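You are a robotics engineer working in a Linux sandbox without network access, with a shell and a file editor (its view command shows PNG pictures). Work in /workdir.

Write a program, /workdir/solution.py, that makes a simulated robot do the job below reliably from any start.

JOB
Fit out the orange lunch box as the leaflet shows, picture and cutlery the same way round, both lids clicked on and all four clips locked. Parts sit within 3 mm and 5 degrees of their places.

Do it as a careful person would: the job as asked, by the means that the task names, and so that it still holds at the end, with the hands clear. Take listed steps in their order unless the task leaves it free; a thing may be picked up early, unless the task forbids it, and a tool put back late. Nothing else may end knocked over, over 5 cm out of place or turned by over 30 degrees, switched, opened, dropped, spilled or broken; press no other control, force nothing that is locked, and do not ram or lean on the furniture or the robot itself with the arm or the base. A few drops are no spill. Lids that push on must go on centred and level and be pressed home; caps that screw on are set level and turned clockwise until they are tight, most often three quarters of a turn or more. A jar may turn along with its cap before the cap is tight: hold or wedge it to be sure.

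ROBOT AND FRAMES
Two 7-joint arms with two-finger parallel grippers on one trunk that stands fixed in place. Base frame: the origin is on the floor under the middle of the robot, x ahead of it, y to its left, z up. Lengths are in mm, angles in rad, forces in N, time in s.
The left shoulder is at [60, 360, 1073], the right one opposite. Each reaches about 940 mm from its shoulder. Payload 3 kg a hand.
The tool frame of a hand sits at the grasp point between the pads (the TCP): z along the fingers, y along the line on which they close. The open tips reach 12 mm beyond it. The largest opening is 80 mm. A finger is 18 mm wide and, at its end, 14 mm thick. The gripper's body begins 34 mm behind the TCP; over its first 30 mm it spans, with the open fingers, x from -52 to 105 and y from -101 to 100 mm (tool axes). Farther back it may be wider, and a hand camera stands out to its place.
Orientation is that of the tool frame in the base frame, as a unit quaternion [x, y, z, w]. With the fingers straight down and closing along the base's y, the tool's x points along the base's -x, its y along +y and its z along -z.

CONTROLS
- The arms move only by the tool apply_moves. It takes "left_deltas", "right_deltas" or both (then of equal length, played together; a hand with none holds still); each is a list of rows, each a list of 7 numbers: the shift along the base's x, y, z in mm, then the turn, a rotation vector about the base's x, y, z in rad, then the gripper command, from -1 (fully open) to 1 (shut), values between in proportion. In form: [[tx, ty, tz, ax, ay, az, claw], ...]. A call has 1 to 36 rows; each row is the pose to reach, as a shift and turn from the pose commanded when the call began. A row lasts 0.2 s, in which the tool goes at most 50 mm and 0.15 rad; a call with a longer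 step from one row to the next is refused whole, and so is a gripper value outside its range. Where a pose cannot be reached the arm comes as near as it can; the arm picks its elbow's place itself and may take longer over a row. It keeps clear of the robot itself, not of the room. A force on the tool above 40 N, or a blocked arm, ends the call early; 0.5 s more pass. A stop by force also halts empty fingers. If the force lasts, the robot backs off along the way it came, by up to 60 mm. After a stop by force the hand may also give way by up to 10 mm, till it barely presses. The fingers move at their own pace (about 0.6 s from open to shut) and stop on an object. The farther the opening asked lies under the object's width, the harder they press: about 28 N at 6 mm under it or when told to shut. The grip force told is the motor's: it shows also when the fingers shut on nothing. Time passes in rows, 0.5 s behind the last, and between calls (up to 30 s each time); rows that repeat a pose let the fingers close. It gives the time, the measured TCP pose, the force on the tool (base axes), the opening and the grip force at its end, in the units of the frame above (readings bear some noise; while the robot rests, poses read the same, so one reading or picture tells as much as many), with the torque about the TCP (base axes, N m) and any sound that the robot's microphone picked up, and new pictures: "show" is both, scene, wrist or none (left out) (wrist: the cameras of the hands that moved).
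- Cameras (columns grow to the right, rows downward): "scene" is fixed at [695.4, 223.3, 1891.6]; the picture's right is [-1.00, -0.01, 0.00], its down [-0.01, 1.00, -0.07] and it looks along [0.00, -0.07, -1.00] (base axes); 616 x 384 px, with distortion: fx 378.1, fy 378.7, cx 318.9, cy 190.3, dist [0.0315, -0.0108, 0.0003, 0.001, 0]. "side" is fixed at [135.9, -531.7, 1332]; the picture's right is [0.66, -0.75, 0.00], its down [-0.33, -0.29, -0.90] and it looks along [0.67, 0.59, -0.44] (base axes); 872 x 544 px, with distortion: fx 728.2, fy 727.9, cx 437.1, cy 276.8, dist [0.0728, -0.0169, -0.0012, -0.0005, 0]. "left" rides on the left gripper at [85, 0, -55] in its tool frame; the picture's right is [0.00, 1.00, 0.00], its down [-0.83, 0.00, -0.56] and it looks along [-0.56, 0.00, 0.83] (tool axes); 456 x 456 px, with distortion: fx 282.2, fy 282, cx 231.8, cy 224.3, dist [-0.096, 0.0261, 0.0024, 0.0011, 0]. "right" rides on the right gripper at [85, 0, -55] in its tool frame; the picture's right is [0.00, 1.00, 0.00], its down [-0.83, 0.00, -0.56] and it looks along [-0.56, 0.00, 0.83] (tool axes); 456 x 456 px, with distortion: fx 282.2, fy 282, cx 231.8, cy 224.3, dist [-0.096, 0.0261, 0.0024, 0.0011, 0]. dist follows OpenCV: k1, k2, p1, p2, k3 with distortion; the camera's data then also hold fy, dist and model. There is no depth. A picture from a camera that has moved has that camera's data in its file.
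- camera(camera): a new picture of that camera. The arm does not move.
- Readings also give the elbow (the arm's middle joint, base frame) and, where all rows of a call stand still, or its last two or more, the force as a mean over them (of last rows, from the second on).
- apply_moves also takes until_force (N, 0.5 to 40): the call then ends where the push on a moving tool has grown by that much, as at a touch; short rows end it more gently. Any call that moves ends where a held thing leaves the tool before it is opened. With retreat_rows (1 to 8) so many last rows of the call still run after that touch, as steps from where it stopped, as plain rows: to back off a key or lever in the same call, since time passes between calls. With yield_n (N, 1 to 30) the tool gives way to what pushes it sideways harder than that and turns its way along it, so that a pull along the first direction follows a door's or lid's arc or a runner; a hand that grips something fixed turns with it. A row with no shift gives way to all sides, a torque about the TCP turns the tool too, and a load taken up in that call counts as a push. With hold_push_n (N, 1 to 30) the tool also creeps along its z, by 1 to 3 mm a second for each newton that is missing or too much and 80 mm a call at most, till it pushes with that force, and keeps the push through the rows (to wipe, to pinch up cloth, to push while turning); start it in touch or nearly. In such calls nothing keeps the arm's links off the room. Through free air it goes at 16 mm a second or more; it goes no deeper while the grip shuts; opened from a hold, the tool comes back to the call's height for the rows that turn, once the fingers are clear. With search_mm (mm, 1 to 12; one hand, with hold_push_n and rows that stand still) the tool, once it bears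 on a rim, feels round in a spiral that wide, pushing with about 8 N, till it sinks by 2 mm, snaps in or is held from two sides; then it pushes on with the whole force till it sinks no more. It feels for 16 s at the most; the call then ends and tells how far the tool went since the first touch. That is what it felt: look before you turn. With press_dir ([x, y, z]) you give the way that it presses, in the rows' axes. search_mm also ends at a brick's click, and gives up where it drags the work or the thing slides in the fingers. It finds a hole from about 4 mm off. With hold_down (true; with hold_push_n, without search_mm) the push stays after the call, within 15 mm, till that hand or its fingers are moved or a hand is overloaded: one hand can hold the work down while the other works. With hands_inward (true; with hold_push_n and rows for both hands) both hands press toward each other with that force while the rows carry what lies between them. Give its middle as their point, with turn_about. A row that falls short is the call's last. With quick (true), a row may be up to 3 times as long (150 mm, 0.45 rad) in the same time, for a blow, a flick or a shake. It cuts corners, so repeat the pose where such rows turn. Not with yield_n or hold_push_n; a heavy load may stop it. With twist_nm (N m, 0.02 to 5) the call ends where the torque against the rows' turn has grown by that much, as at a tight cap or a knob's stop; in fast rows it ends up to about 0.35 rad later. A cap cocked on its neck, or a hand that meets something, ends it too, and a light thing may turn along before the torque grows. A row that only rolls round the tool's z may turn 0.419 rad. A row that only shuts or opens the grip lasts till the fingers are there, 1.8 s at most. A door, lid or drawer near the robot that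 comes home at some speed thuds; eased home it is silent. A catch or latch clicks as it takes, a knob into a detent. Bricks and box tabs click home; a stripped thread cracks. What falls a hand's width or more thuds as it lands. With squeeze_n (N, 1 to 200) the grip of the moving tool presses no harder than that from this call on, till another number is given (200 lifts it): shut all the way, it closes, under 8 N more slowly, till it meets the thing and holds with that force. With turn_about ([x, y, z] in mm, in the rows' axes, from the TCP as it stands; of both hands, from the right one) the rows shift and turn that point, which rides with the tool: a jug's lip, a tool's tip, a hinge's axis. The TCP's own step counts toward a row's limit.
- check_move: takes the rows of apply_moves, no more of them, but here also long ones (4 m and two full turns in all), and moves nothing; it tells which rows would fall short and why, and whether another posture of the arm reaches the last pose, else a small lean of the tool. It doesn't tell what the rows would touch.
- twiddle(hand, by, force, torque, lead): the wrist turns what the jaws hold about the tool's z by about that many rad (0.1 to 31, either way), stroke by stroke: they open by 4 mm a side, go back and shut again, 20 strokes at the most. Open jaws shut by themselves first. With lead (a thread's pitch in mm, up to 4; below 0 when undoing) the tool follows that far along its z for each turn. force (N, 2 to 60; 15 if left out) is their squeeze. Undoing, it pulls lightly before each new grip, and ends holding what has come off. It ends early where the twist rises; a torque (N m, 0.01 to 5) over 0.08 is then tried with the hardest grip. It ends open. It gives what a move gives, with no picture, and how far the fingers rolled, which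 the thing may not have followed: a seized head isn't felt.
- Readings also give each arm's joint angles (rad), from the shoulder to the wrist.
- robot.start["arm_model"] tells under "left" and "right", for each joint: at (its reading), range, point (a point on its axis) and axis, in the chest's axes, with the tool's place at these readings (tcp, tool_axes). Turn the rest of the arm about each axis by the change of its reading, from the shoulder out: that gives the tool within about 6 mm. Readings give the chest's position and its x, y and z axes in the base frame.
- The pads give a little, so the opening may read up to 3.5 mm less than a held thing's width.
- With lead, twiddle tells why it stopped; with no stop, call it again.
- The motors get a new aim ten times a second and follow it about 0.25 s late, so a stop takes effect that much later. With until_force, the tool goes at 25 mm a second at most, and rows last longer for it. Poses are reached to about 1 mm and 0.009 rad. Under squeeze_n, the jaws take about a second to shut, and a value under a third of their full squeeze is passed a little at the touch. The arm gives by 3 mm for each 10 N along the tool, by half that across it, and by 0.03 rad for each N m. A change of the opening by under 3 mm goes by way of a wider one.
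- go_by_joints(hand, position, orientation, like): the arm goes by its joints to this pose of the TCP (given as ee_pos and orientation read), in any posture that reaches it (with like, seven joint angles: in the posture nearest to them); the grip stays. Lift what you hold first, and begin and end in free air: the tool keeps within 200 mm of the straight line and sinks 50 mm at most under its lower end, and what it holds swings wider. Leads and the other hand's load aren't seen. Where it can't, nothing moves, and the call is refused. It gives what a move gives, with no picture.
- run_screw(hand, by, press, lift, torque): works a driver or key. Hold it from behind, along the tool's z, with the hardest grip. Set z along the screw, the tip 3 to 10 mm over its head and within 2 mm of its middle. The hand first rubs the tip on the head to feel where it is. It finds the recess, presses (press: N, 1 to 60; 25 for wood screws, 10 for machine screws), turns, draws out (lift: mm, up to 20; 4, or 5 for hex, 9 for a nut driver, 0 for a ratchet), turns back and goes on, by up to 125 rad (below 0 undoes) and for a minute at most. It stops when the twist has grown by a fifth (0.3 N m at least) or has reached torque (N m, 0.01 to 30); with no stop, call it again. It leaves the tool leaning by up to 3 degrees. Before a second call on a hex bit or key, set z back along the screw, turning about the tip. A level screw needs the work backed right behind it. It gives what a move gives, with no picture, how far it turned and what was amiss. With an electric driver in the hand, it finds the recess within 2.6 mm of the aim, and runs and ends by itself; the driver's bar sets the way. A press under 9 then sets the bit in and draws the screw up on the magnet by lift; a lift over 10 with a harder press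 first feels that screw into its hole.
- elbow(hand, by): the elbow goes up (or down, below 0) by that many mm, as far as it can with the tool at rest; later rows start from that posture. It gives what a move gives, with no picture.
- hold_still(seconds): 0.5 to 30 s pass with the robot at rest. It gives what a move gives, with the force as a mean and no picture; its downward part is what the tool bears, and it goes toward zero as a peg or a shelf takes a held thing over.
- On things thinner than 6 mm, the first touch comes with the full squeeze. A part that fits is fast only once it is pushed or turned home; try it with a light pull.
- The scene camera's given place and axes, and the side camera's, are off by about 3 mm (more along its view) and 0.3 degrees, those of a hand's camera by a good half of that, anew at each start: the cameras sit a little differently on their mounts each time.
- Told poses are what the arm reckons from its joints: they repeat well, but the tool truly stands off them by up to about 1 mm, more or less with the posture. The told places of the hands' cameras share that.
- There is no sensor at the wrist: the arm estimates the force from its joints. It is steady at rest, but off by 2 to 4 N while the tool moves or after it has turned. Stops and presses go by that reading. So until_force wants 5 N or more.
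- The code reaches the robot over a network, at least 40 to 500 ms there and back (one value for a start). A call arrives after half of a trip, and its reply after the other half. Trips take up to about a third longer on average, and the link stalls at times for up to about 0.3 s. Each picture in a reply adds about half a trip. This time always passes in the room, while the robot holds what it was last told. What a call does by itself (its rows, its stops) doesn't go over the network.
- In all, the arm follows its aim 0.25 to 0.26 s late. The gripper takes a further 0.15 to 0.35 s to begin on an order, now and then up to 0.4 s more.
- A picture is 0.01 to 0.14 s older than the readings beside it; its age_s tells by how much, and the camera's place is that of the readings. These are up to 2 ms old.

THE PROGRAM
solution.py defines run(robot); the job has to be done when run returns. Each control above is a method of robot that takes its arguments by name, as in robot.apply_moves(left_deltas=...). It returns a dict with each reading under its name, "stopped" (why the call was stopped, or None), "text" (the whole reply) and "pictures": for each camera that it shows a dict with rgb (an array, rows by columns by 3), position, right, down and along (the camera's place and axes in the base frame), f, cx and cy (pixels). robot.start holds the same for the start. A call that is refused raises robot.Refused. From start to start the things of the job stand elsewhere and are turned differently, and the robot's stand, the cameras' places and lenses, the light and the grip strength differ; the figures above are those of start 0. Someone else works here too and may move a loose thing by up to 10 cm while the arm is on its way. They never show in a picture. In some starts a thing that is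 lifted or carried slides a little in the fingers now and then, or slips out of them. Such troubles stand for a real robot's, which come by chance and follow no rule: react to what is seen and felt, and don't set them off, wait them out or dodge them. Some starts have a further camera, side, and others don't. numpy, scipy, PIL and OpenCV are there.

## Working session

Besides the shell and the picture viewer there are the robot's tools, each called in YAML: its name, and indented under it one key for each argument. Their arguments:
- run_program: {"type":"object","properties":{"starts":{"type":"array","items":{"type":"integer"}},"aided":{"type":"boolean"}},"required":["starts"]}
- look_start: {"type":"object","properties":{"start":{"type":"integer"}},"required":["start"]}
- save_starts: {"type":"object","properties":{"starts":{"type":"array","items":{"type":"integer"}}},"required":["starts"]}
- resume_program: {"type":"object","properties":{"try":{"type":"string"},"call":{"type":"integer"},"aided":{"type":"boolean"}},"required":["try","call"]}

Start 0 reads:
t: 0.0
left_ee_pos: [609.5, 330.3, 1094.8]
left_orientation: [0.0, 1.0, 0.0, 0.0]
left_ft_force: [0.0, 0.0, 0.0]
left_ft_torque: [0.0, 0.0, 0.0]
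left_grip_width: 79.9
left_gripper_force: 0.0
left_joint angles: [0.052, -0.01, 0.002, 2.018, 0.0, 1.133, 0.054]
left_elbow: [138.9, 355.9, 1389.9]
right_ee_pos: [577.2, -252.8, 1094.5]
right_orientation: [0.001, 1.0, 0.0, 0.0]
right_ft_force: [0.0, 0.0, 0.0]
right_ft_torque: [0.0, 0.0, 0.0]
right_grip_width: 79.9
right_gripper_force: 0.0
right_joint angles: [0.119, -0.075, 0.084, 2.096, 0.007, 1.121, 0.201]
right_elbow: [116.8, -345.9, 1393.8]
chest position: [-0.1, -0.0, 1072.9]
chest axes: [[1.0, -0.0002, 0.0], [0.0002, 1.0, 0.0], [0.0, 0.0, 1.0]]
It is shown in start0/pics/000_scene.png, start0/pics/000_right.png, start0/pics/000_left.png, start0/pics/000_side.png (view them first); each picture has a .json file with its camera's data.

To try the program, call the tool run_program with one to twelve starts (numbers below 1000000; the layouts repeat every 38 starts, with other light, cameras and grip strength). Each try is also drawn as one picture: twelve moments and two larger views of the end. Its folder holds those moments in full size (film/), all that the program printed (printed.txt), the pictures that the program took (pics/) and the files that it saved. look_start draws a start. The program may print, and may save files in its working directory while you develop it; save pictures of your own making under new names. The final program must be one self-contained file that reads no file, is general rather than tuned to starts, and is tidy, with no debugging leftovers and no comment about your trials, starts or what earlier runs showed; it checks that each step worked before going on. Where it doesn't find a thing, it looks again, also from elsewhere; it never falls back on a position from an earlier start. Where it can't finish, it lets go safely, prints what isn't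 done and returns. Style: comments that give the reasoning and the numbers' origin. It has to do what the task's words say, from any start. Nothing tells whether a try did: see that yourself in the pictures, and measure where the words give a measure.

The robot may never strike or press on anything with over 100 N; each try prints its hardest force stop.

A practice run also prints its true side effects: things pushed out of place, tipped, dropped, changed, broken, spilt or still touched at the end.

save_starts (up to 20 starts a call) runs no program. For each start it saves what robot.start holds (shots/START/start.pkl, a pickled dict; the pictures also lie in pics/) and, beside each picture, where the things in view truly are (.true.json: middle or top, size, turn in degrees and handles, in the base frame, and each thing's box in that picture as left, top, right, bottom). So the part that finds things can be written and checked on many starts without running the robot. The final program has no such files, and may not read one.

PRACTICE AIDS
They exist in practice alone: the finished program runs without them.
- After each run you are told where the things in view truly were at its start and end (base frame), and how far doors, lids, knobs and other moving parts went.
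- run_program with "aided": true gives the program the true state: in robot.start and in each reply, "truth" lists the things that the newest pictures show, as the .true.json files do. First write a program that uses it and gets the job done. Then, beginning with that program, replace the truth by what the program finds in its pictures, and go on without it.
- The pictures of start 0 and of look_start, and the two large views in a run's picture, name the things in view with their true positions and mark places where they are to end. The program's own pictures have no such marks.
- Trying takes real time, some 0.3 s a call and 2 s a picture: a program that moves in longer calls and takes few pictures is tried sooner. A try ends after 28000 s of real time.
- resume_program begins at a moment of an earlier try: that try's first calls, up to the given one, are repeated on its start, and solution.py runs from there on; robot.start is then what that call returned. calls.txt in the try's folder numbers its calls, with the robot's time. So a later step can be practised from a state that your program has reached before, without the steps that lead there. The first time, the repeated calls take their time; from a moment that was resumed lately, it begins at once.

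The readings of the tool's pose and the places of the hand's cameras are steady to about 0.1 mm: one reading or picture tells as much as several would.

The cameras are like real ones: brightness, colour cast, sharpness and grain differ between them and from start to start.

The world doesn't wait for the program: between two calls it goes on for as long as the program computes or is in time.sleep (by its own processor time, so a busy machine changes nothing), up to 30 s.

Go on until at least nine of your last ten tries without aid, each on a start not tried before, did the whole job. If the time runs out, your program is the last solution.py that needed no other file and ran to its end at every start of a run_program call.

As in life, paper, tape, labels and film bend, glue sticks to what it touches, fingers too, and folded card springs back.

```bash
cd /workdir; ls -laR . | head -60; nproc; free -g; python3 -c "import cv2, scipy, numpy; print(cv2.__version__, scipy.__version__, numpy.__version__)"
```

```text
.:
total 16
drwxr-xr-x  4 agent agent 4096 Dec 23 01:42 .
drwxr-xr-x 22 root  root  4096 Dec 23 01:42 ..
drwxr-xr-x  2 agent agent 4096 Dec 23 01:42 pics
drwxr-xr-x  3 agent agent 4096 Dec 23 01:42 start0

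./pics:
total 8
drwxr-xr-x 2 agent agent 4096 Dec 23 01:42 .
drwxr-xr-x 4 agent agent 4096 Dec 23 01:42 ..

./start0:
total 12
drwxr-xr-x 3 agent agent 4096 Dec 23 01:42 .
drwxr-xr-x 4 agent agent 4096 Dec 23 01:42 ..
drwxr-xr-x 2 agent agent 4096 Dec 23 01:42 pics

./start0/pics:
total 1676
drwxr-xr-x 2 agent agent   4096 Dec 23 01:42 .
drwxr-xr-x 3 agent agent   4096 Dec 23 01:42 ..
-rw-r--r-- 1 agent agent    269 Jan  1  1970 000_left.json
-rw-r--r-- 1 agent agent 286106 Jan  1  1970 000_left.png
-rw-r--r-- 1 agent agent    273 Jan  1  1970 000_right.json
-rw-r--r-- 1 agent agent 326625 Jan  1  1970 000_right.png
-rw-r--r-- 1 agent agent    271 Jan  1  1970 000_scene.json
-rw-r--r-- 1 agent agent 413385 Jan  1  1970 000_scene.png
-rw-r--r-- 1 agent agent    277 Jan  1  1970 000_side.json
-rw-r--r-- 1 agent agent 659484 Jan  1  1970 000_side.png
2
               total        used        free      shared  buff/cache   available
Mem:               3           0           3           0           0           3
Swap:              0           0           0
4.12.0 1.16.1 2.3.5
```

View /workdir/start0/pics/000_scene.png

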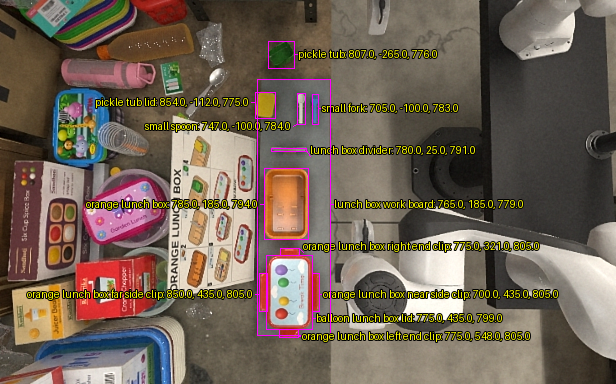

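View /workdir/start0/pics/000_side.png

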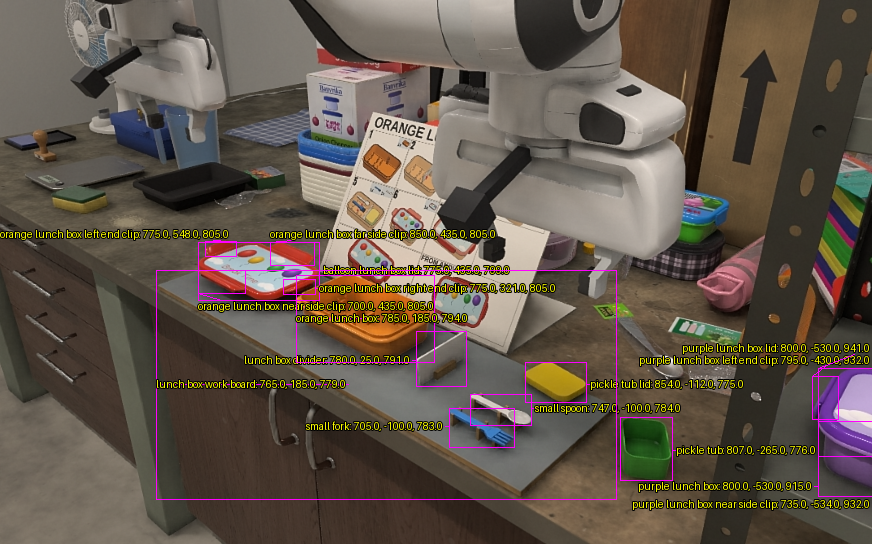

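View /workdir/start0/pics/000_left.png

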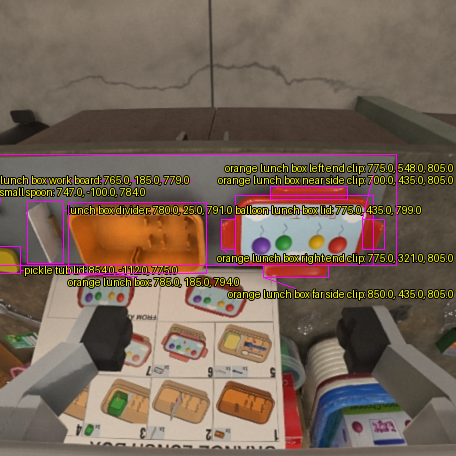

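View /workdir/start0/pics/000_right.png

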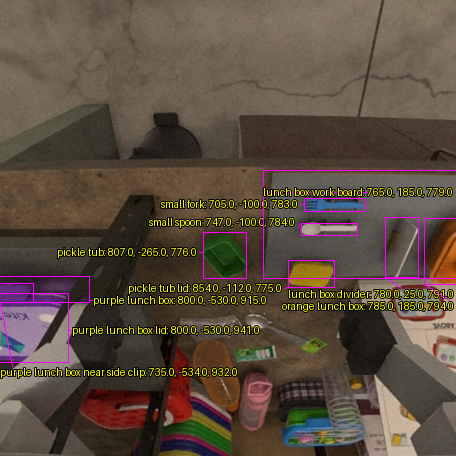

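save_starts:
  starts: [0,1,2,3,4,5,6,7,8,9,10,11,12,13,14,15,16,17,18,19]

```text
shots/0: start.pkl, pics/000_scene.true.json, pics/000_right.true.json, pics/000_left.true.json, pics/000_side.true.json
shots/1: start.pkl, pics/000_scene.true.json, pics/000_right.true.json, pics/000_left.true.json, pics/000_side.true.json
shots/2: start.pkl, pics/000_scene.true.json, pics/000_right.true.json, pics/000_left.true.json, pics/000_side.true.json
shots/3: start.pkl, pics/000_scene.true.json, pics/000_right.true.json, pics/000_left.true.json, pics/000_side.true.json
shots/4: start.pkl, pics/000_scene.true.json, pics/000_right.true.json, pics/000_left.true.json, pics/000_side.true.json
shots/5: start.pkl, pics/000_scene.true.json, pics/000_right.true.json, pics/000_left.true.json, pics/000_side.true.json
shots/6: start.pkl, pics/000_scene.true.json, pics/000_right.true.json, pics/000_left.true.json, pics/000_side.true.json
shots/7: start.pkl, pics/000_scene.true.json, pics/000_right.true.json, pics/000_left.true.json, pics/000_side.true.json
shots/8: start.pkl, pics/000_scene.true.json, pics/000_right.true.json, pics/000_left.true.json, pics/000_side.true.json
shots/9: start.pkl, pics/000_scene.true.json, pics/000_right.true.json, pics/000_left.true.json, pics/000_side.true.json
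shots/10: start.pkl, pics/000_scene.true.json, pics/000_right.true.json, pics/000_left.true.json, pics/000_side.true.json
shots/11: start.pkl, pics/000_scene.true.json, pics/000_right.true.json, pics/000_left.true.json, pics/000_side.true.json
shots/12: start.pkl, pics/000_scene.true.json, pics/000_right.true.json, pics/000_left.true.json, pics/000_side.true.json
shots/13: start.pkl, pics/000_scene.true.json, pics/000_right.true.json, pics/000_left.true.json, pics/000_side.true.json
shots/14: start.pkl, pics/000_scene.true.json, pics/000_right.true.json, pics/000_left.true.json, pics/000_side.true.json
shots/15: start.pkl, pics/000_scene.true.json, pics/000_right.true.json, pics/000_left.true.json, pics/000_side.true.json
shots/16: start.pkl, pics/000_scene.true.json, pics/000_right.true.json, pics/000_left.true.json, pics/000_side.true.json
shots/17: start.pkl, pics/000_scene.true.json, pics/000_right.true.json, pics/000_left.true.json, pics/000_side.true.json
shots/18: start.pkl, pics/000_scene.true.json, pics/000_right.true.json, pics/000_left.true.json, pics/000_side.true.json
shots/19: start.pkl, pics/000_scene.true.json, pics/000_right.true.json, pics/000_left.true.json, pics/000_side.true.json
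```

```bash
cd /workdir; cat start0/pics/*.json; ls -R shots | head -40
```

```text
{"position": [525.2, 330.4, 1150.0], "right": [-0.0014, 1.0, 0.0002], "down": [0.8265, 0.001, 0.5629], "along": [0.5629, 0.0008, -0.8265], "f": 282.2, "cx": 231.8, "cy": 224.3, "fy": 282.0, "dist": [-0.096, 0.0261, 0.0024, 0.0011, 0], "model": "radial", "age_s": 0.027}{"position": [493.7, -252.8, 1149.5], "right": [0.0006, 1.0, -0.0002], "down": [0.8265, -0.0004, 0.5628], "along": [0.5628, -0.0005, -0.8265], "f": 282.2, "cx": 231.8, "cy": 224.3, "fy": 282.0, "dist": [-0.096, 0.0261, 0.0024, 0.0011, 0], "model": "radial", "age_s": 0.026}{"position": [695.4, 223.3, 1891.6], "right": [-1.0, -0.0068, 0.0], "down": [-0.0068, 0.9976, -0.0688], "along": [0.0005, -0.0688, -0.9976], "f": 378.1, "cx": 318.9, "cy": 190.3, "fy": 378.7, "dist": [0.0315, -0.0108, 0.0003, 0.001, 0], "model": "radial", "age_s": 0.071}{"position": [135.9, -531.7, 1332.0], "right": [0.6609, -0.7505, 0.0], "down": [-0.3308, -0.2913, -0.8976], "along": [0.6737, 0.5932, -0.4408], "f": 728.2, "cx": 437.1, "cy": 276.8, "fy": 727.9, "dist": [0.0728, -0.0169, -0.0012, -0.0005, 0], "model": "radial", "age_s": 0.103}shots:
0
1
10
11
12
13
14
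15
16
17
18
19
2
3
4
5
6
7
8
9

shots/0:
pics
start.pkl

shots/0/pics:
000_left.json
000_left.png
000_left.true.json
000_right.json
000_right.png
000_right.true.json
000_scene.json
000_scene.png
000_scene.true.json
000_side.json
000_side.png
000_side.true.json
```

save_starts:
  starts: [20,21,22,23,24,25,26,27,28,29,30,31,32,33,34,35,36,37]

```text
shots/20: start.pkl, pics/000_scene.true.json, pics/000_right.true.json, pics/000_left.true.json, pics/000_side.true.json
shots/21: start.pkl, pics/000_scene.true.json, pics/000_right.true.json, pics/000_left.true.json, pics/000_side.true.json
shots/22: start.pkl, pics/000_scene.true.json, pics/000_right.true.json, pics/000_left.true.json, pics/000_side.true.json
shots/23: start.pkl, pics/000_scene.true.json, pics/000_right.true.json, pics/000_left.true.json, pics/000_side.true.json
shots/24: start.pkl, pics/000_scene.true.json, pics/000_right.true.json, pics/000_left.true.json, pics/000_side.true.json
shots/25: start.pkl, pics/000_scene.true.json, pics/000_right.true.json, pics/000_left.true.json, pics/000_side.true.json
shots/26: start.pkl, pics/000_scene.true.json, pics/000_right.true.json, pics/000_left.true.json, pics/000_side.true.json
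shots/27: start.pkl, pics/000_scene.true.json, pics/000_right.true.json, pics/000_left.true.json, pics/000_side.true.json
shots/28: start.pkl, pics/000_scene.true.json, pics/000_right.true.json, pics/000_left.true.json, pics/000_side.true.json
shots/29: start.pkl, pics/000_scene.true.json, pics/000_right.true.json, pics/000_left.true.json, pics/000_side.true.json
shots/30: start.pkl, pics/000_scene.true.json, pics/000_right.true.json, pics/000_left.true.json, pics/000_side.true.json
shots/31: start.pkl, pics/000_scene.true.json, pics/000_right.true.json, pics/000_left.true.json, pics/000_side.true.json
shots/32: start.pkl, pics/000_scene.true.json, pics/000_right.true.json, pics/000_left.true.json, pics/000_side.true.json
shots/33: start.pkl, pics/000_scene.true.json, pics/000_right.true.json, pics/000_left.true.json, pics/000_side.true.json
shots/34: start.pkl, pics/000_scene.true.json, pics/000_right.true.json, pics/000_left.true.json, pics/000_side.true.json
shots/35: start.pkl, pics/000_scene.true.json, pics/000_right.true.json, pics/000_left.true.json, pics/000_side.true.json
shots/36: start.pkl, pics/000_scene.true.json, pics/000_right.true.json, pics/000_left.true.json, pics/000_side.true.json
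shots/37: start.pkl, pics/000_scene.true.json, pics/000_right.true.json, pics/000_left.true.json, pics/000_side.true.json
```

```bash
cd /workdir; cat shots/0/pics/000_scene.true.json; echo; python3 -c "
import pickle
d=pickle.load(open('shots/0/start.pkl','rb'))
for k,v in d.items():
    if k=='pictures':
        for c,p in v.items(): print(c,{a:(b if a!='rgb' else b.shape) for a,b in p.items()})
    else: print(k,v)
"
```

```text
{"time_s": 0.0, "things": [{"name": "lunch box divider", "centre": [780.0, 25.0, 791.0], "size": [3.0, 102.0, 44.0], "yaw": -90.0, "tilt": 0, "foot_top_z": [769.0, 813.0], "box": [271, 148, 306, 151]}, {"name": "pickle tub", "centre": [807.0, -265.0, 776.0], "size": [51.0, 73.0, 32.0], "yaw": -58.0, "tilt": 0, "foot_top_z": [760.0, 792.0], "box": [268, 41, 294, 68]}, {"name": "small spoon", "centre": [747.0, -100.0, 784.0], "size": [90.0, 24.0, 6.0], "yaw": -90.0, "tilt": 0, "foot_top_z": [781.0, 787.0], "box": [297, 93, 305, 124]}, {"name": "small fork", "centre": [705.0, -100.0, 783.0], "size": [90.0, 21.0, 4.0], "yaw": -90.0, "tilt": 0, "foot_top_z": [781.0, 785.0], "box": [312, 94, 318, 124]}, {"name": "pickle tub lid", "centre": [854.0, -112.0, 775.0], "size": [54.0, 76.0, 12.0], "yaw": 171.0, "tilt": 0, "foot_top_z": [769.0, 781.0], "box": [255, 92, 275, 118]}, {"name": "balloon lunch box lid", "centre": [775.0, 435.0, 799.0], "size": [204.0, 126.0, 10.0], "yaw": -90.0, "tilt": 0, "foot_top_z": [794.0, 804.0], "box": [266, 255, 312, 329]}, {"name": "orange lunch box near side clip", "centre": [700.0, 435.0, 805.0], "handles": [[695.0, 435.0, 811.0]], "moves": "turns", "axis": [0.0, 1.0, 0.0], "pivot": [710.0, 435.0, 801.0], "now": 110.0, "shut_open": [0.0, 110.0], "box": [312, 273, 319, 311]}, {"name": "purple lunch box left end clip",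 "centre": [795.0, -430.0, 932.0], "handles": [[794.0, -427.0, 924.0]], "moves": "turns", "axis": [1.0, 0.05, 0.0], "pivot": [795.0, -430.0, 942.0], "now": -0.0, "shut_open": [0.0, 110.0]}, {"name": "orange lunch box right end clip", "centre": [775.0, 321.0, 805.0], "handles": [[775.0, 316.0, 811.0]], "moves": "turns", "axis": [-1.0, 0.0, 0.0], "pivot": [775.0, 331.0, 801.0], "now": 110.0, "shut_open": [0.0, 110.0], "box": [280, 248, 299, 255]}, {"name": "purple lunch box near side clip", "centre": [735.0, -534.0, 932.0], "handles": [[732.0, -534.0, 924.0]], "moves": "turns", "axis": [-0.05, 1.0, 0.0], "pivot": [736.0, -533.0, 942.0], "now": -0.0, "shut_open": [0.0, 110.0]}, {"name": "lunch box work board", "centre": [765.0, 185.0, 779.0], "size": [760.0, 210.0, 39.0], "yaw": -90.0, "tilt": 0, "foot_top_z": [760.0, 799.0], "box": [257, 79, 330, 335]}, {"name": "orange lunch box", "centre": [785.0, 185.0, 794.0], "size": [203.0, 125.0, 50.0], "yaw": -90.0, "tilt": 0, "foot_top_z": [769.0, 819.0], "box": [264, 168, 308, 239]}, {"name": "purple lunch box lid", "centre": [800.0, -530.0, 941.0], "size": [196.0, 124.0, 10.0], "yaw": -87.0, "tilt": 0, "foot_top_z": [936.0, 945.0]}, {"name": "orange lunch box far side clip", "centre": [850.0, 435.0, 805.0], "handles": [[855.0, 435.0, 811.0]], "moves": "turns", "axis": [0.0, -1.0, 0.0], "pivot": [840.0, 435.0, 801.0], "now": 110.0, "shut_open": [0.0, 110.0], "box": [259, 273, 267, 311]}, {"name": "orange lunch box left end clip", "centre": [775.0, 548.0, 805.0], "handles": [[775.0, 554.0, 811.0]], "moves": "turns", "axis": [1.0, 0.0, 0.0], "pivot": [775.0, 539.0, 801.0], "now": 110.0, "shut_open": [0.0, 110.0], "box": [279, 329, 298, 337]}, {"name": "purple lunch box", "centre": [800.0, -530.0, 915.0], "size": [195.0, 123.0, 50.0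], "yaw": -87.0, "tilt": 0, "foot_top_z": [890.0, 940.0]}]}
stopped None
text t: 0.0
left_ee_pos: [609.5, 330.3, 1094.8]
left_orientation: [0.0, 1.0, 0.0, 0.0]
left_ft_force: [0.0, 0.0, 0.0]
left_ft_torque: [0.0, 0.0, 0.0]
left_grip_width: 79.9
left_gripper_force: 0.0
left_joint angles: [0.052, -0.01, 0.002, 2.018, 0.0, 1.133, 0.054]
left_elbow: [138.9, 355.9, 1389.9]
right_ee_pos: [577.2, -252.8, 1094.5]
right_orientation: [0.001, 1.0, 0.0, 0.0]
right_ft_force: [0.0, 0.0, 0.0]
right_ft_torque: [0.0, 0.0, 0.0]
right_grip_width: 79.9
right_gripper_force: 0.0
right_joint angles: [0.119, -0.075, 0.084, 2.096, 0.007, 1.121, 0.201]
right_elbow: [116.8, -345.9, 1393.8]
chest position: [-0.1, -0.0, 1072.9]
chest axes: [[1.0, -0.0002, 0.0], [0.0002, 1.0, 0.0], [0.0, 0.0, 1.0]]
t 0.0
left_ee_pos [609.5, 330.3, 1094.8]
left_orientation [0.0, 1.0, 0.0, 0.0]
left_ft_force [0.0, 0.0, 0.0]
left_ft_torque [0.0, 0.0, 0.0]
left_grip_width 79.9
left_gripper_force 0.0
left_joint angles [0.052, -0.01, 0.002, 2.018, 0.0, 1.133, 0.054]
left_elbow [138.9, 355.9, 1389.9]
right_ee_pos [577.2, -252.8, 1094.5]
right_orientation [0.001, 1.0, 0.0, 0.0]
right_ft_force [0.0, 0.0, 0.0]
right_ft_torque [0.0, 0.0, 0.0]
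right_grip_width 79.9
right_gripper_force 0.0
right_joint angles [0.119, -0.075, 0.084, 2.096, 0.007, 1.121, 0.201]
right_elbow [116.8, -345.9, 1393.8]
chest position [-0.1, -0.0, 1072.9]
chest axes [[1.0, -0.0002, 0.0], [0.0002, 1.0, 0.0], [0.0, 0.0, 1.0]]
scene {'position': array([ 695.4,  223.3, 1891.6]), 'right': array([-1.    , -0.0068,  0.    ]), 'down': array([-0.0068,  0.9976, -0.0688]), 'along': array([ 5.000e-04, -6.880e-02, -9.976e-01]), 'f': 378.1, 'cx': 318.9, 'cy': 190.3, 'fy': 378.7, 'dist': array([ 0.0315, -0.0108,  0.0003,  0.001 ,  0.    ]), 'model': 'radial', 'age_s': 0.071, 'rgb': (384, 616, 3)}
right {'position': array([ 493.7, -252.8, 1149.5]), 'right': array([ 6.e-04,  1.e+00, -2.e-04]), 'down': array([ 8.265e-01, -4.000e-04,  5.628e-01]), 'along': array([ 5.628e-01, -5.000e-04, -8.265e-01]), 'f': 282.2, 'cx': 231.8, 'cy': 224.3, 'fy': 282.0, 'dist': array([-0.096 ,  0.0261,  0.0024,  0.0011,  0.    ]), 'model': 'radial', 'age_s': 0.026, 'rgb': (456, 456, 3)}
left {'position': array([ 525.2,  330.4, 1150. ]), 'right': array([-1.4e-03,  1.0e+00,  2.0e-04]), 'down': array([0.8265, 0.001 , 0.5629]), 'along': array([ 5.629e-01,  8.000e-04, -8.265e-01]), 'f': 282.2, 'cx': 231.8, 'cy': 224.3, 'fy': 282.0, 'dist': array([-0.096 ,  0.0261,  0.0024,  0.0011,  0.    ]), 'model': 'radial', 'age_s': 0.027, 'rgb': (456, 456, 3)}
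side {'position': array([ 135.9, -531.7, 1332. ]), 'right': array([ 0.6609, -0.7505,  0.    ]), 'down': array([-0.3308, -0.2913, -0.8976]), 'along': array([ 0.6737,  0.5932, -0.4408]), 'f': 728.2, 'cx': 437.1, 'cy': 276.8, 'fy': 727.9, 'dist': array([ 0.0728, -0.0169, -0.0012, -0.0005,  0.    ]), 'model': 'radial', 'age_s': 0.103, 'rgb': (544, 872, 3)}
arm_model {'left': {'at': [0.05271, -0.00977, 0.00087, 2.0183, -0.00035, 1.13324, 0.05376], 'range': [[-2.86234, 2.86234], [-1.72788, 1.72788], [-2.86234, 2.86234], [0.10472, 3.03687], [-2.86234, 2.86234], [-0.57596, 3.12414], [-3.64774, 2.07694]], 'point': [[60.0, 360.0, 0.0], [60.0, 360.0, 0.0], [56.9, 360.2, 316.0], [139.3, 355.7, 316.8], [521.5, 335.3, 228.7], [521.5, 335.3, 228.7], [609.4, 330.6, 121.7]], 'axis': [[0.0, 0.0, -1.0], [0.0526, 0.9986, 0.0], [0.0097, -0.0005, -1.0], [0.0535, 0.9986, 0.0], [-0.9044, 0.0485, 0.4239], [0.0536, 0.9986, 0.0003], [0.0002, -0.0003, 1.0]], 'slides': [False, False, False, False, False, False, False], 'tcp': [609.4, 330.6, 21.7], 'tool_axes': [[-1.0, -0.0001, 0.0002], [-0.0001, 1.0, 0.0003], [-0.0002, 0.0003, -1.0]]}, 'right': {'at': [0.11886, -0.0754, 0.08378, 2.09649, 0.00716, 1.12033, 0.20054], 'range': [[-2.86234, 2.86234], [-1.72788, 1.72788], [-2.86234, 2.86234], [0.10472, 3.03687], [-2.86234, 2.86234], [-0.57596, 3.12414], [-3.64774, 2.07694]], 'point': [[60.0, -360.0, 0.0], [60.0, -360.0, 0.0], [36.3, -362.8, 315.1], [116.9, -346.3, 321.3], [490.9, -270.2, 228.4], [490.9, -270.2, 228.4], [577.1, -252.7, 121.4]], 'axis': [[0.0, 0.0, 1.0], [-0.1186, 0.9929, 0.0], [-0.0749, -0.0089, 0.9972], [-0.2009, 0.9796, -0.0063], [0.8824, 0.1782, -0.4354], [-0.1979, 0.9802, 0.0001], [0.0, 0.0001, -1.0]], 'slides': [False, False, False, False, False, False, False], 'tcp': [577.1, -252.7,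 21.4], 'tool_axes': [[-1.0, 0.0014, 0.0], [0.0014, 1.0, 0.0001], [0.0, 0.0001, -1.0]]}}
```

```bash
cd /workdir; mkdir -p dev; cat > dev/tr.py <<'E'
import json,glob,pickle
def truth(s):
    T={}
    for f in sorted(glob.glob(f'/workdir/shots/{s}/pics/*.true.json')):
        for t in json.load(open(f))['things']: T[t['name']]=t
    return T
def start(s): return pickle.load(open(f'/workdir/shots/{s}/start.pkl','rb'))
E
cd dev; python3 -c "
from tr import *
names=set()
for s in range(38): names|=set(truth(s))
print(names)
for n in sorted(names):
    if 'clip' in n or 'purple' in n: continue
    print(n)
    for s in range(38):
        t=truth(s).get(n)
        if t: print(' ',s,*[int(x) for x in t['centre']],'|',*[int(x) for x in t['size']],'|',int(t['yaw']),t['tilt'],*[int(x) for x in t['foot_top_z']],end=';')
    print()
"
```

```text
{'lunch box leaflet', 'orange lunch box right end clip', 'orange lunch box far side clip', 'orange lunch box left end clip', 'orange lunch box', 'lunch box work board', 'orange lunch box near side clip', 'purple lunch box far side clip', 'lunch box divider', 'balloon lunch box lid', 'purple lunch box left end clip', 'purple lunch box', 'pickle tub lid', 'small fork', 'small spoon', 'pickle tub', 'purple lunch box near side clip', 'purple lunch box lid', 'polythene bag'}
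balloon lunch box lid
  0 775 435 799 | 204 126 10 | -90 0 794 804;  1 675 535 799 | 204 126 10 | -90 0 794 804;  2 675 435 799 | 204 126 10 | -90 0 794 804;  3 625 435 799 | 204 126 10 | -90 0 794 804;  4 775 385 799 | 204 126 10 | -90 0 794 804;  5 675 385 799 | 204 126 10 | -90 0 794 804;  6 675 385 799 | 204 126 10 | -90 0 794 804;  7 675 385 799 | 204 126 10 | -90 0 794 804;  8 625 435 799 | 204 126 10 | -90 0 794 804;  9 775 435 799 | 204 126 10 | -90 0 794 804;  10 675 385 799 | 204 126 10 | -90 0 794 804;  11 775 385 799 | 204 126 10 | -90 0 794 804;  12 725 435 799 | 204 126 10 | -90 0 794 804;  13 725 435 799 | 204 126 10 | -90 0 794 804;  14 675 335 799 | 204 126 10 | -90 0 794 804;  15 775 435 799 | 204 126 10 | -90 0 794 804;  16 675 385 799 | 204 126 10 | -90 0 794 804;  17 775 385 799 | 204 126 10 | -90 0 794 804;  18 775 435 799 | 204 126 10 | -90 0 794 804;  19 675 435 799 | 204 126 10 | -90 0 794 804;  20 725 385 799 | 204 126 10 | -90 0 794 804;  21 675 435 799 | 204 126 10 | -90 0 794 804;  22 675 485 799 | 204 126 10 | -90 0 794 804;  23 675 485 799 | 204 126 10 | -90 0 794 804;  24 625 435 799 | 204 126 10 | -90 0 794 804;  25 675 385 799 | 204 126 10 | -90 0 794 804;  26 725 435 799 | 204 126 10 | -90 0 794 804;  27 675 385 799 | 204 126 10 | -90 0 794 804;  28 675 335 799 | 204 126 10 | -90 0 794 804;  29 625 385 799 | 204 126 10 | -90 0 794 804;  30 675 335 799 | 204 126 10 | -90 0 794 804;  31 675 435 799 | 204 126 10 | -90 0 794 804;  32 675 385 799 | 204 126 10 | -90 0 794 804;  33 775 485 799 | 204 126 10 | -90 0 794 804;  34 775 435 799 | 204 126 10 | -90 0 794 804;  35 775 485 799 | 204 126 10 | -90 0 794 804;  36 725 435 799 | 204 126 10 | -90 0 794 804;  37 775 385 799 | 204 126 10 | -90 0 794 804;
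lunch box divider
  0 780 25 791 | 3 102 44 | -90 0 769 813;  1 680 125 791 | 3 102 44 | -90 0 769 813;  2 680 25 791 | 3 102 44 | -90 0 769 813;  3 630 25 791 | 3 102 44 | -90 0 769 813;  4 780 -25 791 | 3 102 44 | -90 0 769 813;  5 680 -25 791 | 3 102 44 | -90 0 769 813;  6 680 -25 791 | 3 102 44 | -90 0 769 813;  7 680 -25 791 | 3 102 44 | -90 0 769 813;  8 630 25 791 | 3 102 44 | -90 0 769 813;  9 780 25 791 | 3 102 44 | -90 0 769 813;  10 680 -25 791 | 3 102 44 | -90 0 769 813;  11 780 -25 791 | 3 102 44 | -90 0 769 813;  12 730 25 791 | 3 102 44 | -90 0 769 813;  13 730 25 791 | 3 102 44 | -90 0 769 813;  14 680 -75 791 | 3 102 44 | -90 0 769 813;  15 780 25 791 | 3 102 44 | -90 0 769 813;  16 680 -25 791 | 3 102 44 | -90 0 769 813;  17 780 -25 791 | 3 102 44 | -90 0 769 813;  18 780 25 791 | 3 102 44 | -90 0 769 813;  19 680 25 791 | 3 102 44 | -90 0 769 813;  20 730 -25 791 | 3 102 44 | -90 0 769 813;  21 680 25 791 | 3 102 44 | -90 0 769 813;  22 680 75 791 | 3 102 44 | -90 0 769 813;  23 680 75 791 | 3 102 44 | -90 0 769 813;  24 630 25 791 | 3 102 44 | -90 0 769 813;  25 680 -25 791 | 3 102 44 | -90 0 769 813;  26 730 25 791 | 3 102 44 | -90 0 769 813;  27 680 -25 791 | 3 102 44 | -90 0 769 813;  28 680 -75 791 | 3 102 44 | -90 0 769 813;  29 630 -25 791 | 3 102 44 | -90 0 769 813;  30 680 -75 791 | 3 102 44 | -90 0 769 813;  31 680 25 791 | 3 102 44 | -90 0 769 813;  32 680 -25 791 | 3 102 44 | -90 0 769 813;  33 780 75 791 | 3 102 44 | -90 0 769 813;  34 780 25 791 | 3 102 44 | -90 0 769 813;  35 780 75 791 | 3 102 44 | -90 0 769 813;  36 730 25 791 | 3 102 44 | -90 0 769 813;  37 780 -25 791 | 3 102 44 | -90 0 769 813;
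lunch box leaflet
  1 879 299 893 | 420 193 265 | -90 0 760 1025;  2 879 199 893 | 420 193 265 | -90 0 760 1025;  3 829 199 893 | 420 193 265 | -90 0 760 1025;  5 879 149 893 | 420 193 265 | -90 0 760 1025;  6 879 149 893 | 420 193 265 | -90 0 760 1025;  7 879 149 893 | 420 193 265 | -90 0 760 1025;  8 829 199 893 | 420 193 265 | -90 0 760 1025;  10 879 149 893 | 420 193 265 | -90 0 760 1025;  11 979 149 893 | 420 193 265 | -90 0 760 1025;  12 929 199 893 | 420 193 265 | -90 0 760 1025;  13 929 199 893 | 420 193 265 | -90 0 760 1025;  16 879 149 893 | 420 193 265 | -90 0 760 1025;  19 879 199 893 | 420 193 265 | -90 0 760 1025;  21 879 199 893 | 420 193 265 | -90 0 760 1025;  24 829 199 893 | 420 193 265 | -90 0 760 1025;  25 879 149 893 | 420 193 265 | -90 0 760 1025;  26 929 199 893 | 420 193 265 | -90 0 760 1025;  27 879 149 893 | 420 193 265 | -90 0 760 1025;  28 879 99 893 | 420 193 265 | -90 0 760 1025;  29 829 149 893 | 420 193 265 | -90 0 760 1025;  30 879 99 893 | 420 193 265 | -90 0 760 1025;  32 879 149 893 | 420 193 265 | -90 0 760 1025;  33 979 249 893 | 420 193 265 | -90 0 760 1025;  36 929 199 893 | 420 193 265 | -90 0 760 1025;  37 979 149 893 | 420 193 265 | -90 0 760 1025;
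lunch box work board
  0 765 185 779 | 760 210 39 | -90 0 760 799;  1 665 285 779 | 760 210 39 | -90 0 760 799;  2 665 185 779 | 760 210 39 | -90 0 760 799;  3 615 185 779 | 760 210 39 | -90 0 760 799;  4 765 135 779 | 760 210 39 | -90 0 760 799;  5 665 135 779 | 760 210 39 | -90 0 760 799;  6 665 135 779 | 760 210 39 | -90 0 760 799;  7 665 135 779 | 760 210 39 | -90 0 760 799;  8 615 185 779 | 760 210 39 | -90 0 760 799;  9 765 185 779 | 760 210 39 | -90 0 760 799;  10 665 135 779 | 760 210 39 | -90 0 760 799;  11 765 135 779 | 760 210 39 | -90 0 760 799;  12 715 185 779 | 760 210 39 | -90 0 760 799;  13 715 185 779 | 760 210 39 | -90 0 760 799;  14 665 85 779 | 760 210 39 | -90 0 760 799;  15 765 185 779 | 760 210 39 | -90 0 760 799;  16 665 135 779 | 760 210 39 | -90 0 760 799;  17 765 135 779 | 760 210 39 | -90 0 760 799;  18 765 185 779 | 760 210 39 | -90 0 760 799;  19 665 185 779 | 760 210 39 | -90 0 760 799;  20 715 135 779 | 760 210 39 | -90 0 760 799;  21 665 185 779 | 760 210 39 | -90 0 760 799;  22 665 235 779 | 760 210 39 | -90 0 760 799;  23 665 235 779 | 760 210 39 | -90 0 760 799;  24 615 185 779 | 760 210 39 | -90 0 760 799;  25 665 135 779 | 760 210 39 | -90 0 760 799;  26 715 185 779 | 760 210 39 | -90 0 760 799;  27 665 135 779 | 760 210 39 | -90 0 760 799;  28 665 85 779 | 760 210 39 | -90 0 760 799;  29 615 135 779 | 760 210 39 | -90 0 760 799;  30 665 85 779 | 760 210 39 | -90 0 760 799;  31 665 185 779 | 760 210 39 | -90 0 760 799;  32 665 135 779 | 760 210 39 | -90 0 760 799;  33 765 235 779 | 760 210 39 | -90 0 760 799;  34 765 185 779 | 760 210 39 | -90 0 760 799;  35 765 235 779 | 760 210 39 | -90 0 760 799;  36 715 185 779 | 760 210 39 | -90 0 760 799;  37 765 135 779 | 760 210 39 | -90 0 760 799;
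orange lunch box
  0 785 185 794 | 203 125 50 | -90 0 769 819;  1 685 285 794 | 203 125 50 | -90 0 769 819;  2 685 185 794 | 203 125 50 | -90 0 769 819;  3 635 185 794 | 203 125 50 | -90 0 769 819;  4 785 135 794 | 203 125 50 | -90 0 769 819;  5 685 135 794 | 203 125 50 | -90 0 769 819;  6 685 135 794 | 203 125 50 | -90 0 769 819;  7 685 135 794 | 203 125 50 | -90 0 769 819;  8 635 185 794 | 203 125 50 | -90 0 769 819;  9 785 185 794 | 203 125 50 | -90 0 769 819;  10 685 135 794 | 203 125 50 | -90 0 769 819;  11 785 135 794 | 203 125 50 | -90 0 769 819;  12 735 185 794 | 203 125 50 | -90 0 769 819;  13 735 185 794 | 203 125 50 | -90 0 769 819;  14 685 85 794 | 203 125 50 | -90 0 769 819;  15 785 185 794 | 203 125 50 | -90 0 769 819;  16 685 135 794 | 203 125 50 | -90 0 769 819;  17 785 135 794 | 203 125 50 | -90 0 769 819;  18 785 185 794 | 203 125 50 | -90 0 769 819;  19 685 185 794 | 203 125 50 | -90 0 769 819;  20 735 135 794 | 203 125 50 | -90 0 769 819;  21 685 185 794 | 203 125 50 | -90 0 769 819;  22 685 235 794 | 203 125 50 | -90 0 769 819;  23 685 235 794 | 203 125 50 | -90 0 769 819;  24 635 185 794 | 203 125 50 | -90 0 769 819;  25 685 135 794 | 203 125 50 | -90 0 769 819;  26 735 185 794 | 203 125 50 | -90 0 769 819;  27 685 135 794 | 203 125 50 | -90 0 769 819;  28 685 85 794 | 203 125 50 | -90 0 769 819;  29 635 135 794 | 203 125 50 | -90 0 769 819;  30 685 85 794 | 203 125 50 | -90 0 769 819;  31 685 185 794 | 203 125 50 | -90 0 769 819;  32 685 135 794 | 203 125 50 | -90 0 769 819;  33 785 235 794 | 203 125 50 | -90 0 769 819;  34 785 185 794 | 203 125 50 | -90 0 769 819;  35 785 235 794 | 203 125 50 | -90 0 769 819;  36 735 185 794 | 203 125 50 | -90 0 769 819;  37 785 135 794 | 203 125 50 | -90 0 769 819;
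pickle tub
  0 807 -265 776 | 51 73 32 | -58 0 760 792;  1 812 -22 776 | 51 73 32 | -180 0 760 792;  2 721 -50 785 | 51 73 32 | -90 0 769 801;  3 666 -124 785 | 51 73 32 | -175 0 769 801;  4 832 -109 785 | 51 73 32 | -103 0 769 801;  5 749 -268 781 | 51 73 32 | -107 11 759 803;  6 641 -327 776 | 51 73 32 | 84 0 760 792;  7 721 -100 785 | 51 73 32 | -90 0 769 801;  8 646 -275 776 | 51 73 32 | -68 0 760 792;  9 864 -235 776 | 51 73 32 | 107 0 760 792;  10 721 -100 785 | 51 73 32 | -90 0 769 801;  11 821 -100 785 | 51 73 32 | -90 0 769 801;  12 716 -247 776 | 51 73 32 | -37 0 760 792;  13 867 -101 776 | 51 73 32 | 49 0 760 792;  14 716 -182 785 | 51 73 32 | 100 0 769 801;  15 821 -50 785 | 51 73 32 | -90 0 769 801;  16 721 -100 785 | 51 73 32 | -90 0 769 801;  17 821 -100 785 | 51 73 32 | -90 0 769 801;  18 821 -50 785 | 51 73 32 | -90 0 769 801;  19 721 -50 785 | 51 73 32 | -90 0 769 801;  20 786 -120 785 | 51 73 32 | -83 0 769 801;  21 721 -50 785 | 51 73 32 | -90 0 769 801;  22 789 -21 781 | 51 73 32 | -173 12 759 803;  23 721 0 785 | 51 73 32 | -90 0 769 801;  24 671 -50 785 | 51 73 32 | -90 0 769 801;  25 804 -234 776 | 51 73 32 | 23 0 760 792;  26 743 -275 776 | 51 73 32 | -51 0 760 792;  27 814 -125 776 | 51 73 32 | 13 0 760 792;  28 721 -150 785 | 51 73 32 | -90 0 769 801;  29 671 -100 785 | 51 73 32 | -90 0 769 801;  30 716 -353 776 | 51 73 32 | 73 0 760 792;  31 816 -100 776 | 51 73 32 | -25 0 760 792;  32 721 -100 785 | 51 73 32 | -90 0 769 801;  33 791 -176 781 | 51 73 32 | 45 8 759 803;  34 821 -50 785 | 51 73 32 | -90 0 769 801;  35 889 -10 782 | 51 73 32 | 76 10 759 805;  36 771 -50 785 | 51 73 32 | -90 0 769 801;  37 893 -204 781 | 51 73 32 | -171 11 759 802;
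pickle tub lid
  0 854 -112 775 | 54 76 12 | 171 0 769 781;  1 650 -142 766 | 54 76 12 | -169 0 760 772;  2 641 -207 773 | 54 76 12 | 152 12 757 788;  3 596 -221 771 | 54 76 12 | -56 9 758 784;  4 785 -266 772 | 54 76 12 | -35 10 758 786;  5 647 -267 772 | 54 76 12 | 53 10 758 785;  6 782 -117 772 | 54 76 12 | 4 16 758 786;  7 715 -214 775 | 54 76 12 | -5 0 769 781;  8 761 -191 766 | 54 76 12 | -104 0 760 772;  9 848 -88 775 | 54 76 12 | -171 0 769 781;  10 818 -152 766 | 54 76 12 | 62 0 760 772;  11 876 -215 774 | 54 76 12 | 148 15 757 791;  12 791 -78 775 | 54 76 12 | 38 0 769 781;  13 749 -208 773 | 54 76 12 | 132 12 757 788;  14 674 -303 773 | 54 76 12 | 67 15 757 790;  15 842 -152 775 | 54 76 12 | -100 0 769 781;  16 701 -250 774 | 54 76 12 | -4 15 758 790;  17 908 -200 768 | 54 76 12 | 61 4 759 778;  18 712 -204 773 | 54 76 12 | 94 18 757 788;  19 810 -169 766 | 54 76 12 | -29 0 760 773;  20 753 -295 766 | 54 76 12 | 84 0 760 772;  21 800 -133 771 | 54 76 12 | -59 8 758 784;  22 673 -159 772 | 54 76 12 | 124 12 757 788;  23 717 -169 771 | 54 76 12 | -166 9 758 785;  24 587 -239 766 | 54 76 12 | -91 0 760 772;  25 717 -142 775 | 54 76 12 | 86 0 769 781;  26 811 -65 775 | 54 76 12 | -95 0 769 781;  27 616 -266 771 | 54 76 12 | -75 12 758 784;  28 818 -243 766 | 54 76 12 | 3 0 760 772;  29 768 -236 766 | 54 76 12 | 165 0 760 772;  30 721 -240 775 | 54 76 12 | -90 0 769 781;  31 763 -256 766 | 54 76 12 | 166 0 760 773;  32 803 -182 769 | 54 76 12 | -87 4 759 778;  33 894 -98 771 | 54 76 12 | -157 10 758 784;  34 867 -171 775 | 54 76 12 | -109 0 769 781;  35 855 -124 775 | 54 76 12 | 48 0 769 781;  36 779 -194 775 | 54 76 12 | -119 0 769 782;  37 803 -241 775 | 54 76 12 | -177 0 769 781;
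polythene bagTraceback (most recent call last):
  File "<string>", line 11, in <module>
    if t: print(' ',s,*[int(x) for x in t['centre']],'|',*[int(x) for x in t['size']],'|',int(t['yaw']),t['tilt'],*[int(x) for x in t['foot_top_z']],end=';')
                                                                           ~^^^^^^^^
KeyError: 'size'
```

```bash
cd /workdir/dev; python3 -c "
from tr import *
import cv2,numpy as np
ims=[]
for s in range(12):
    im=start(s)['pictures']['scene']['rgb'][:,:,::-1].copy()
    cv2.putText(im,str(s),(5,25),0,1,(0,255,255),2)
    ims.append(im)
print({i.shape for i in ims})
cv2.imwrite('m.png',np.vstack([np.hstack(ims[i:i+3]) for i in range(0,12,3)]))
"
```

```text
{(384, 616, 3)}
```

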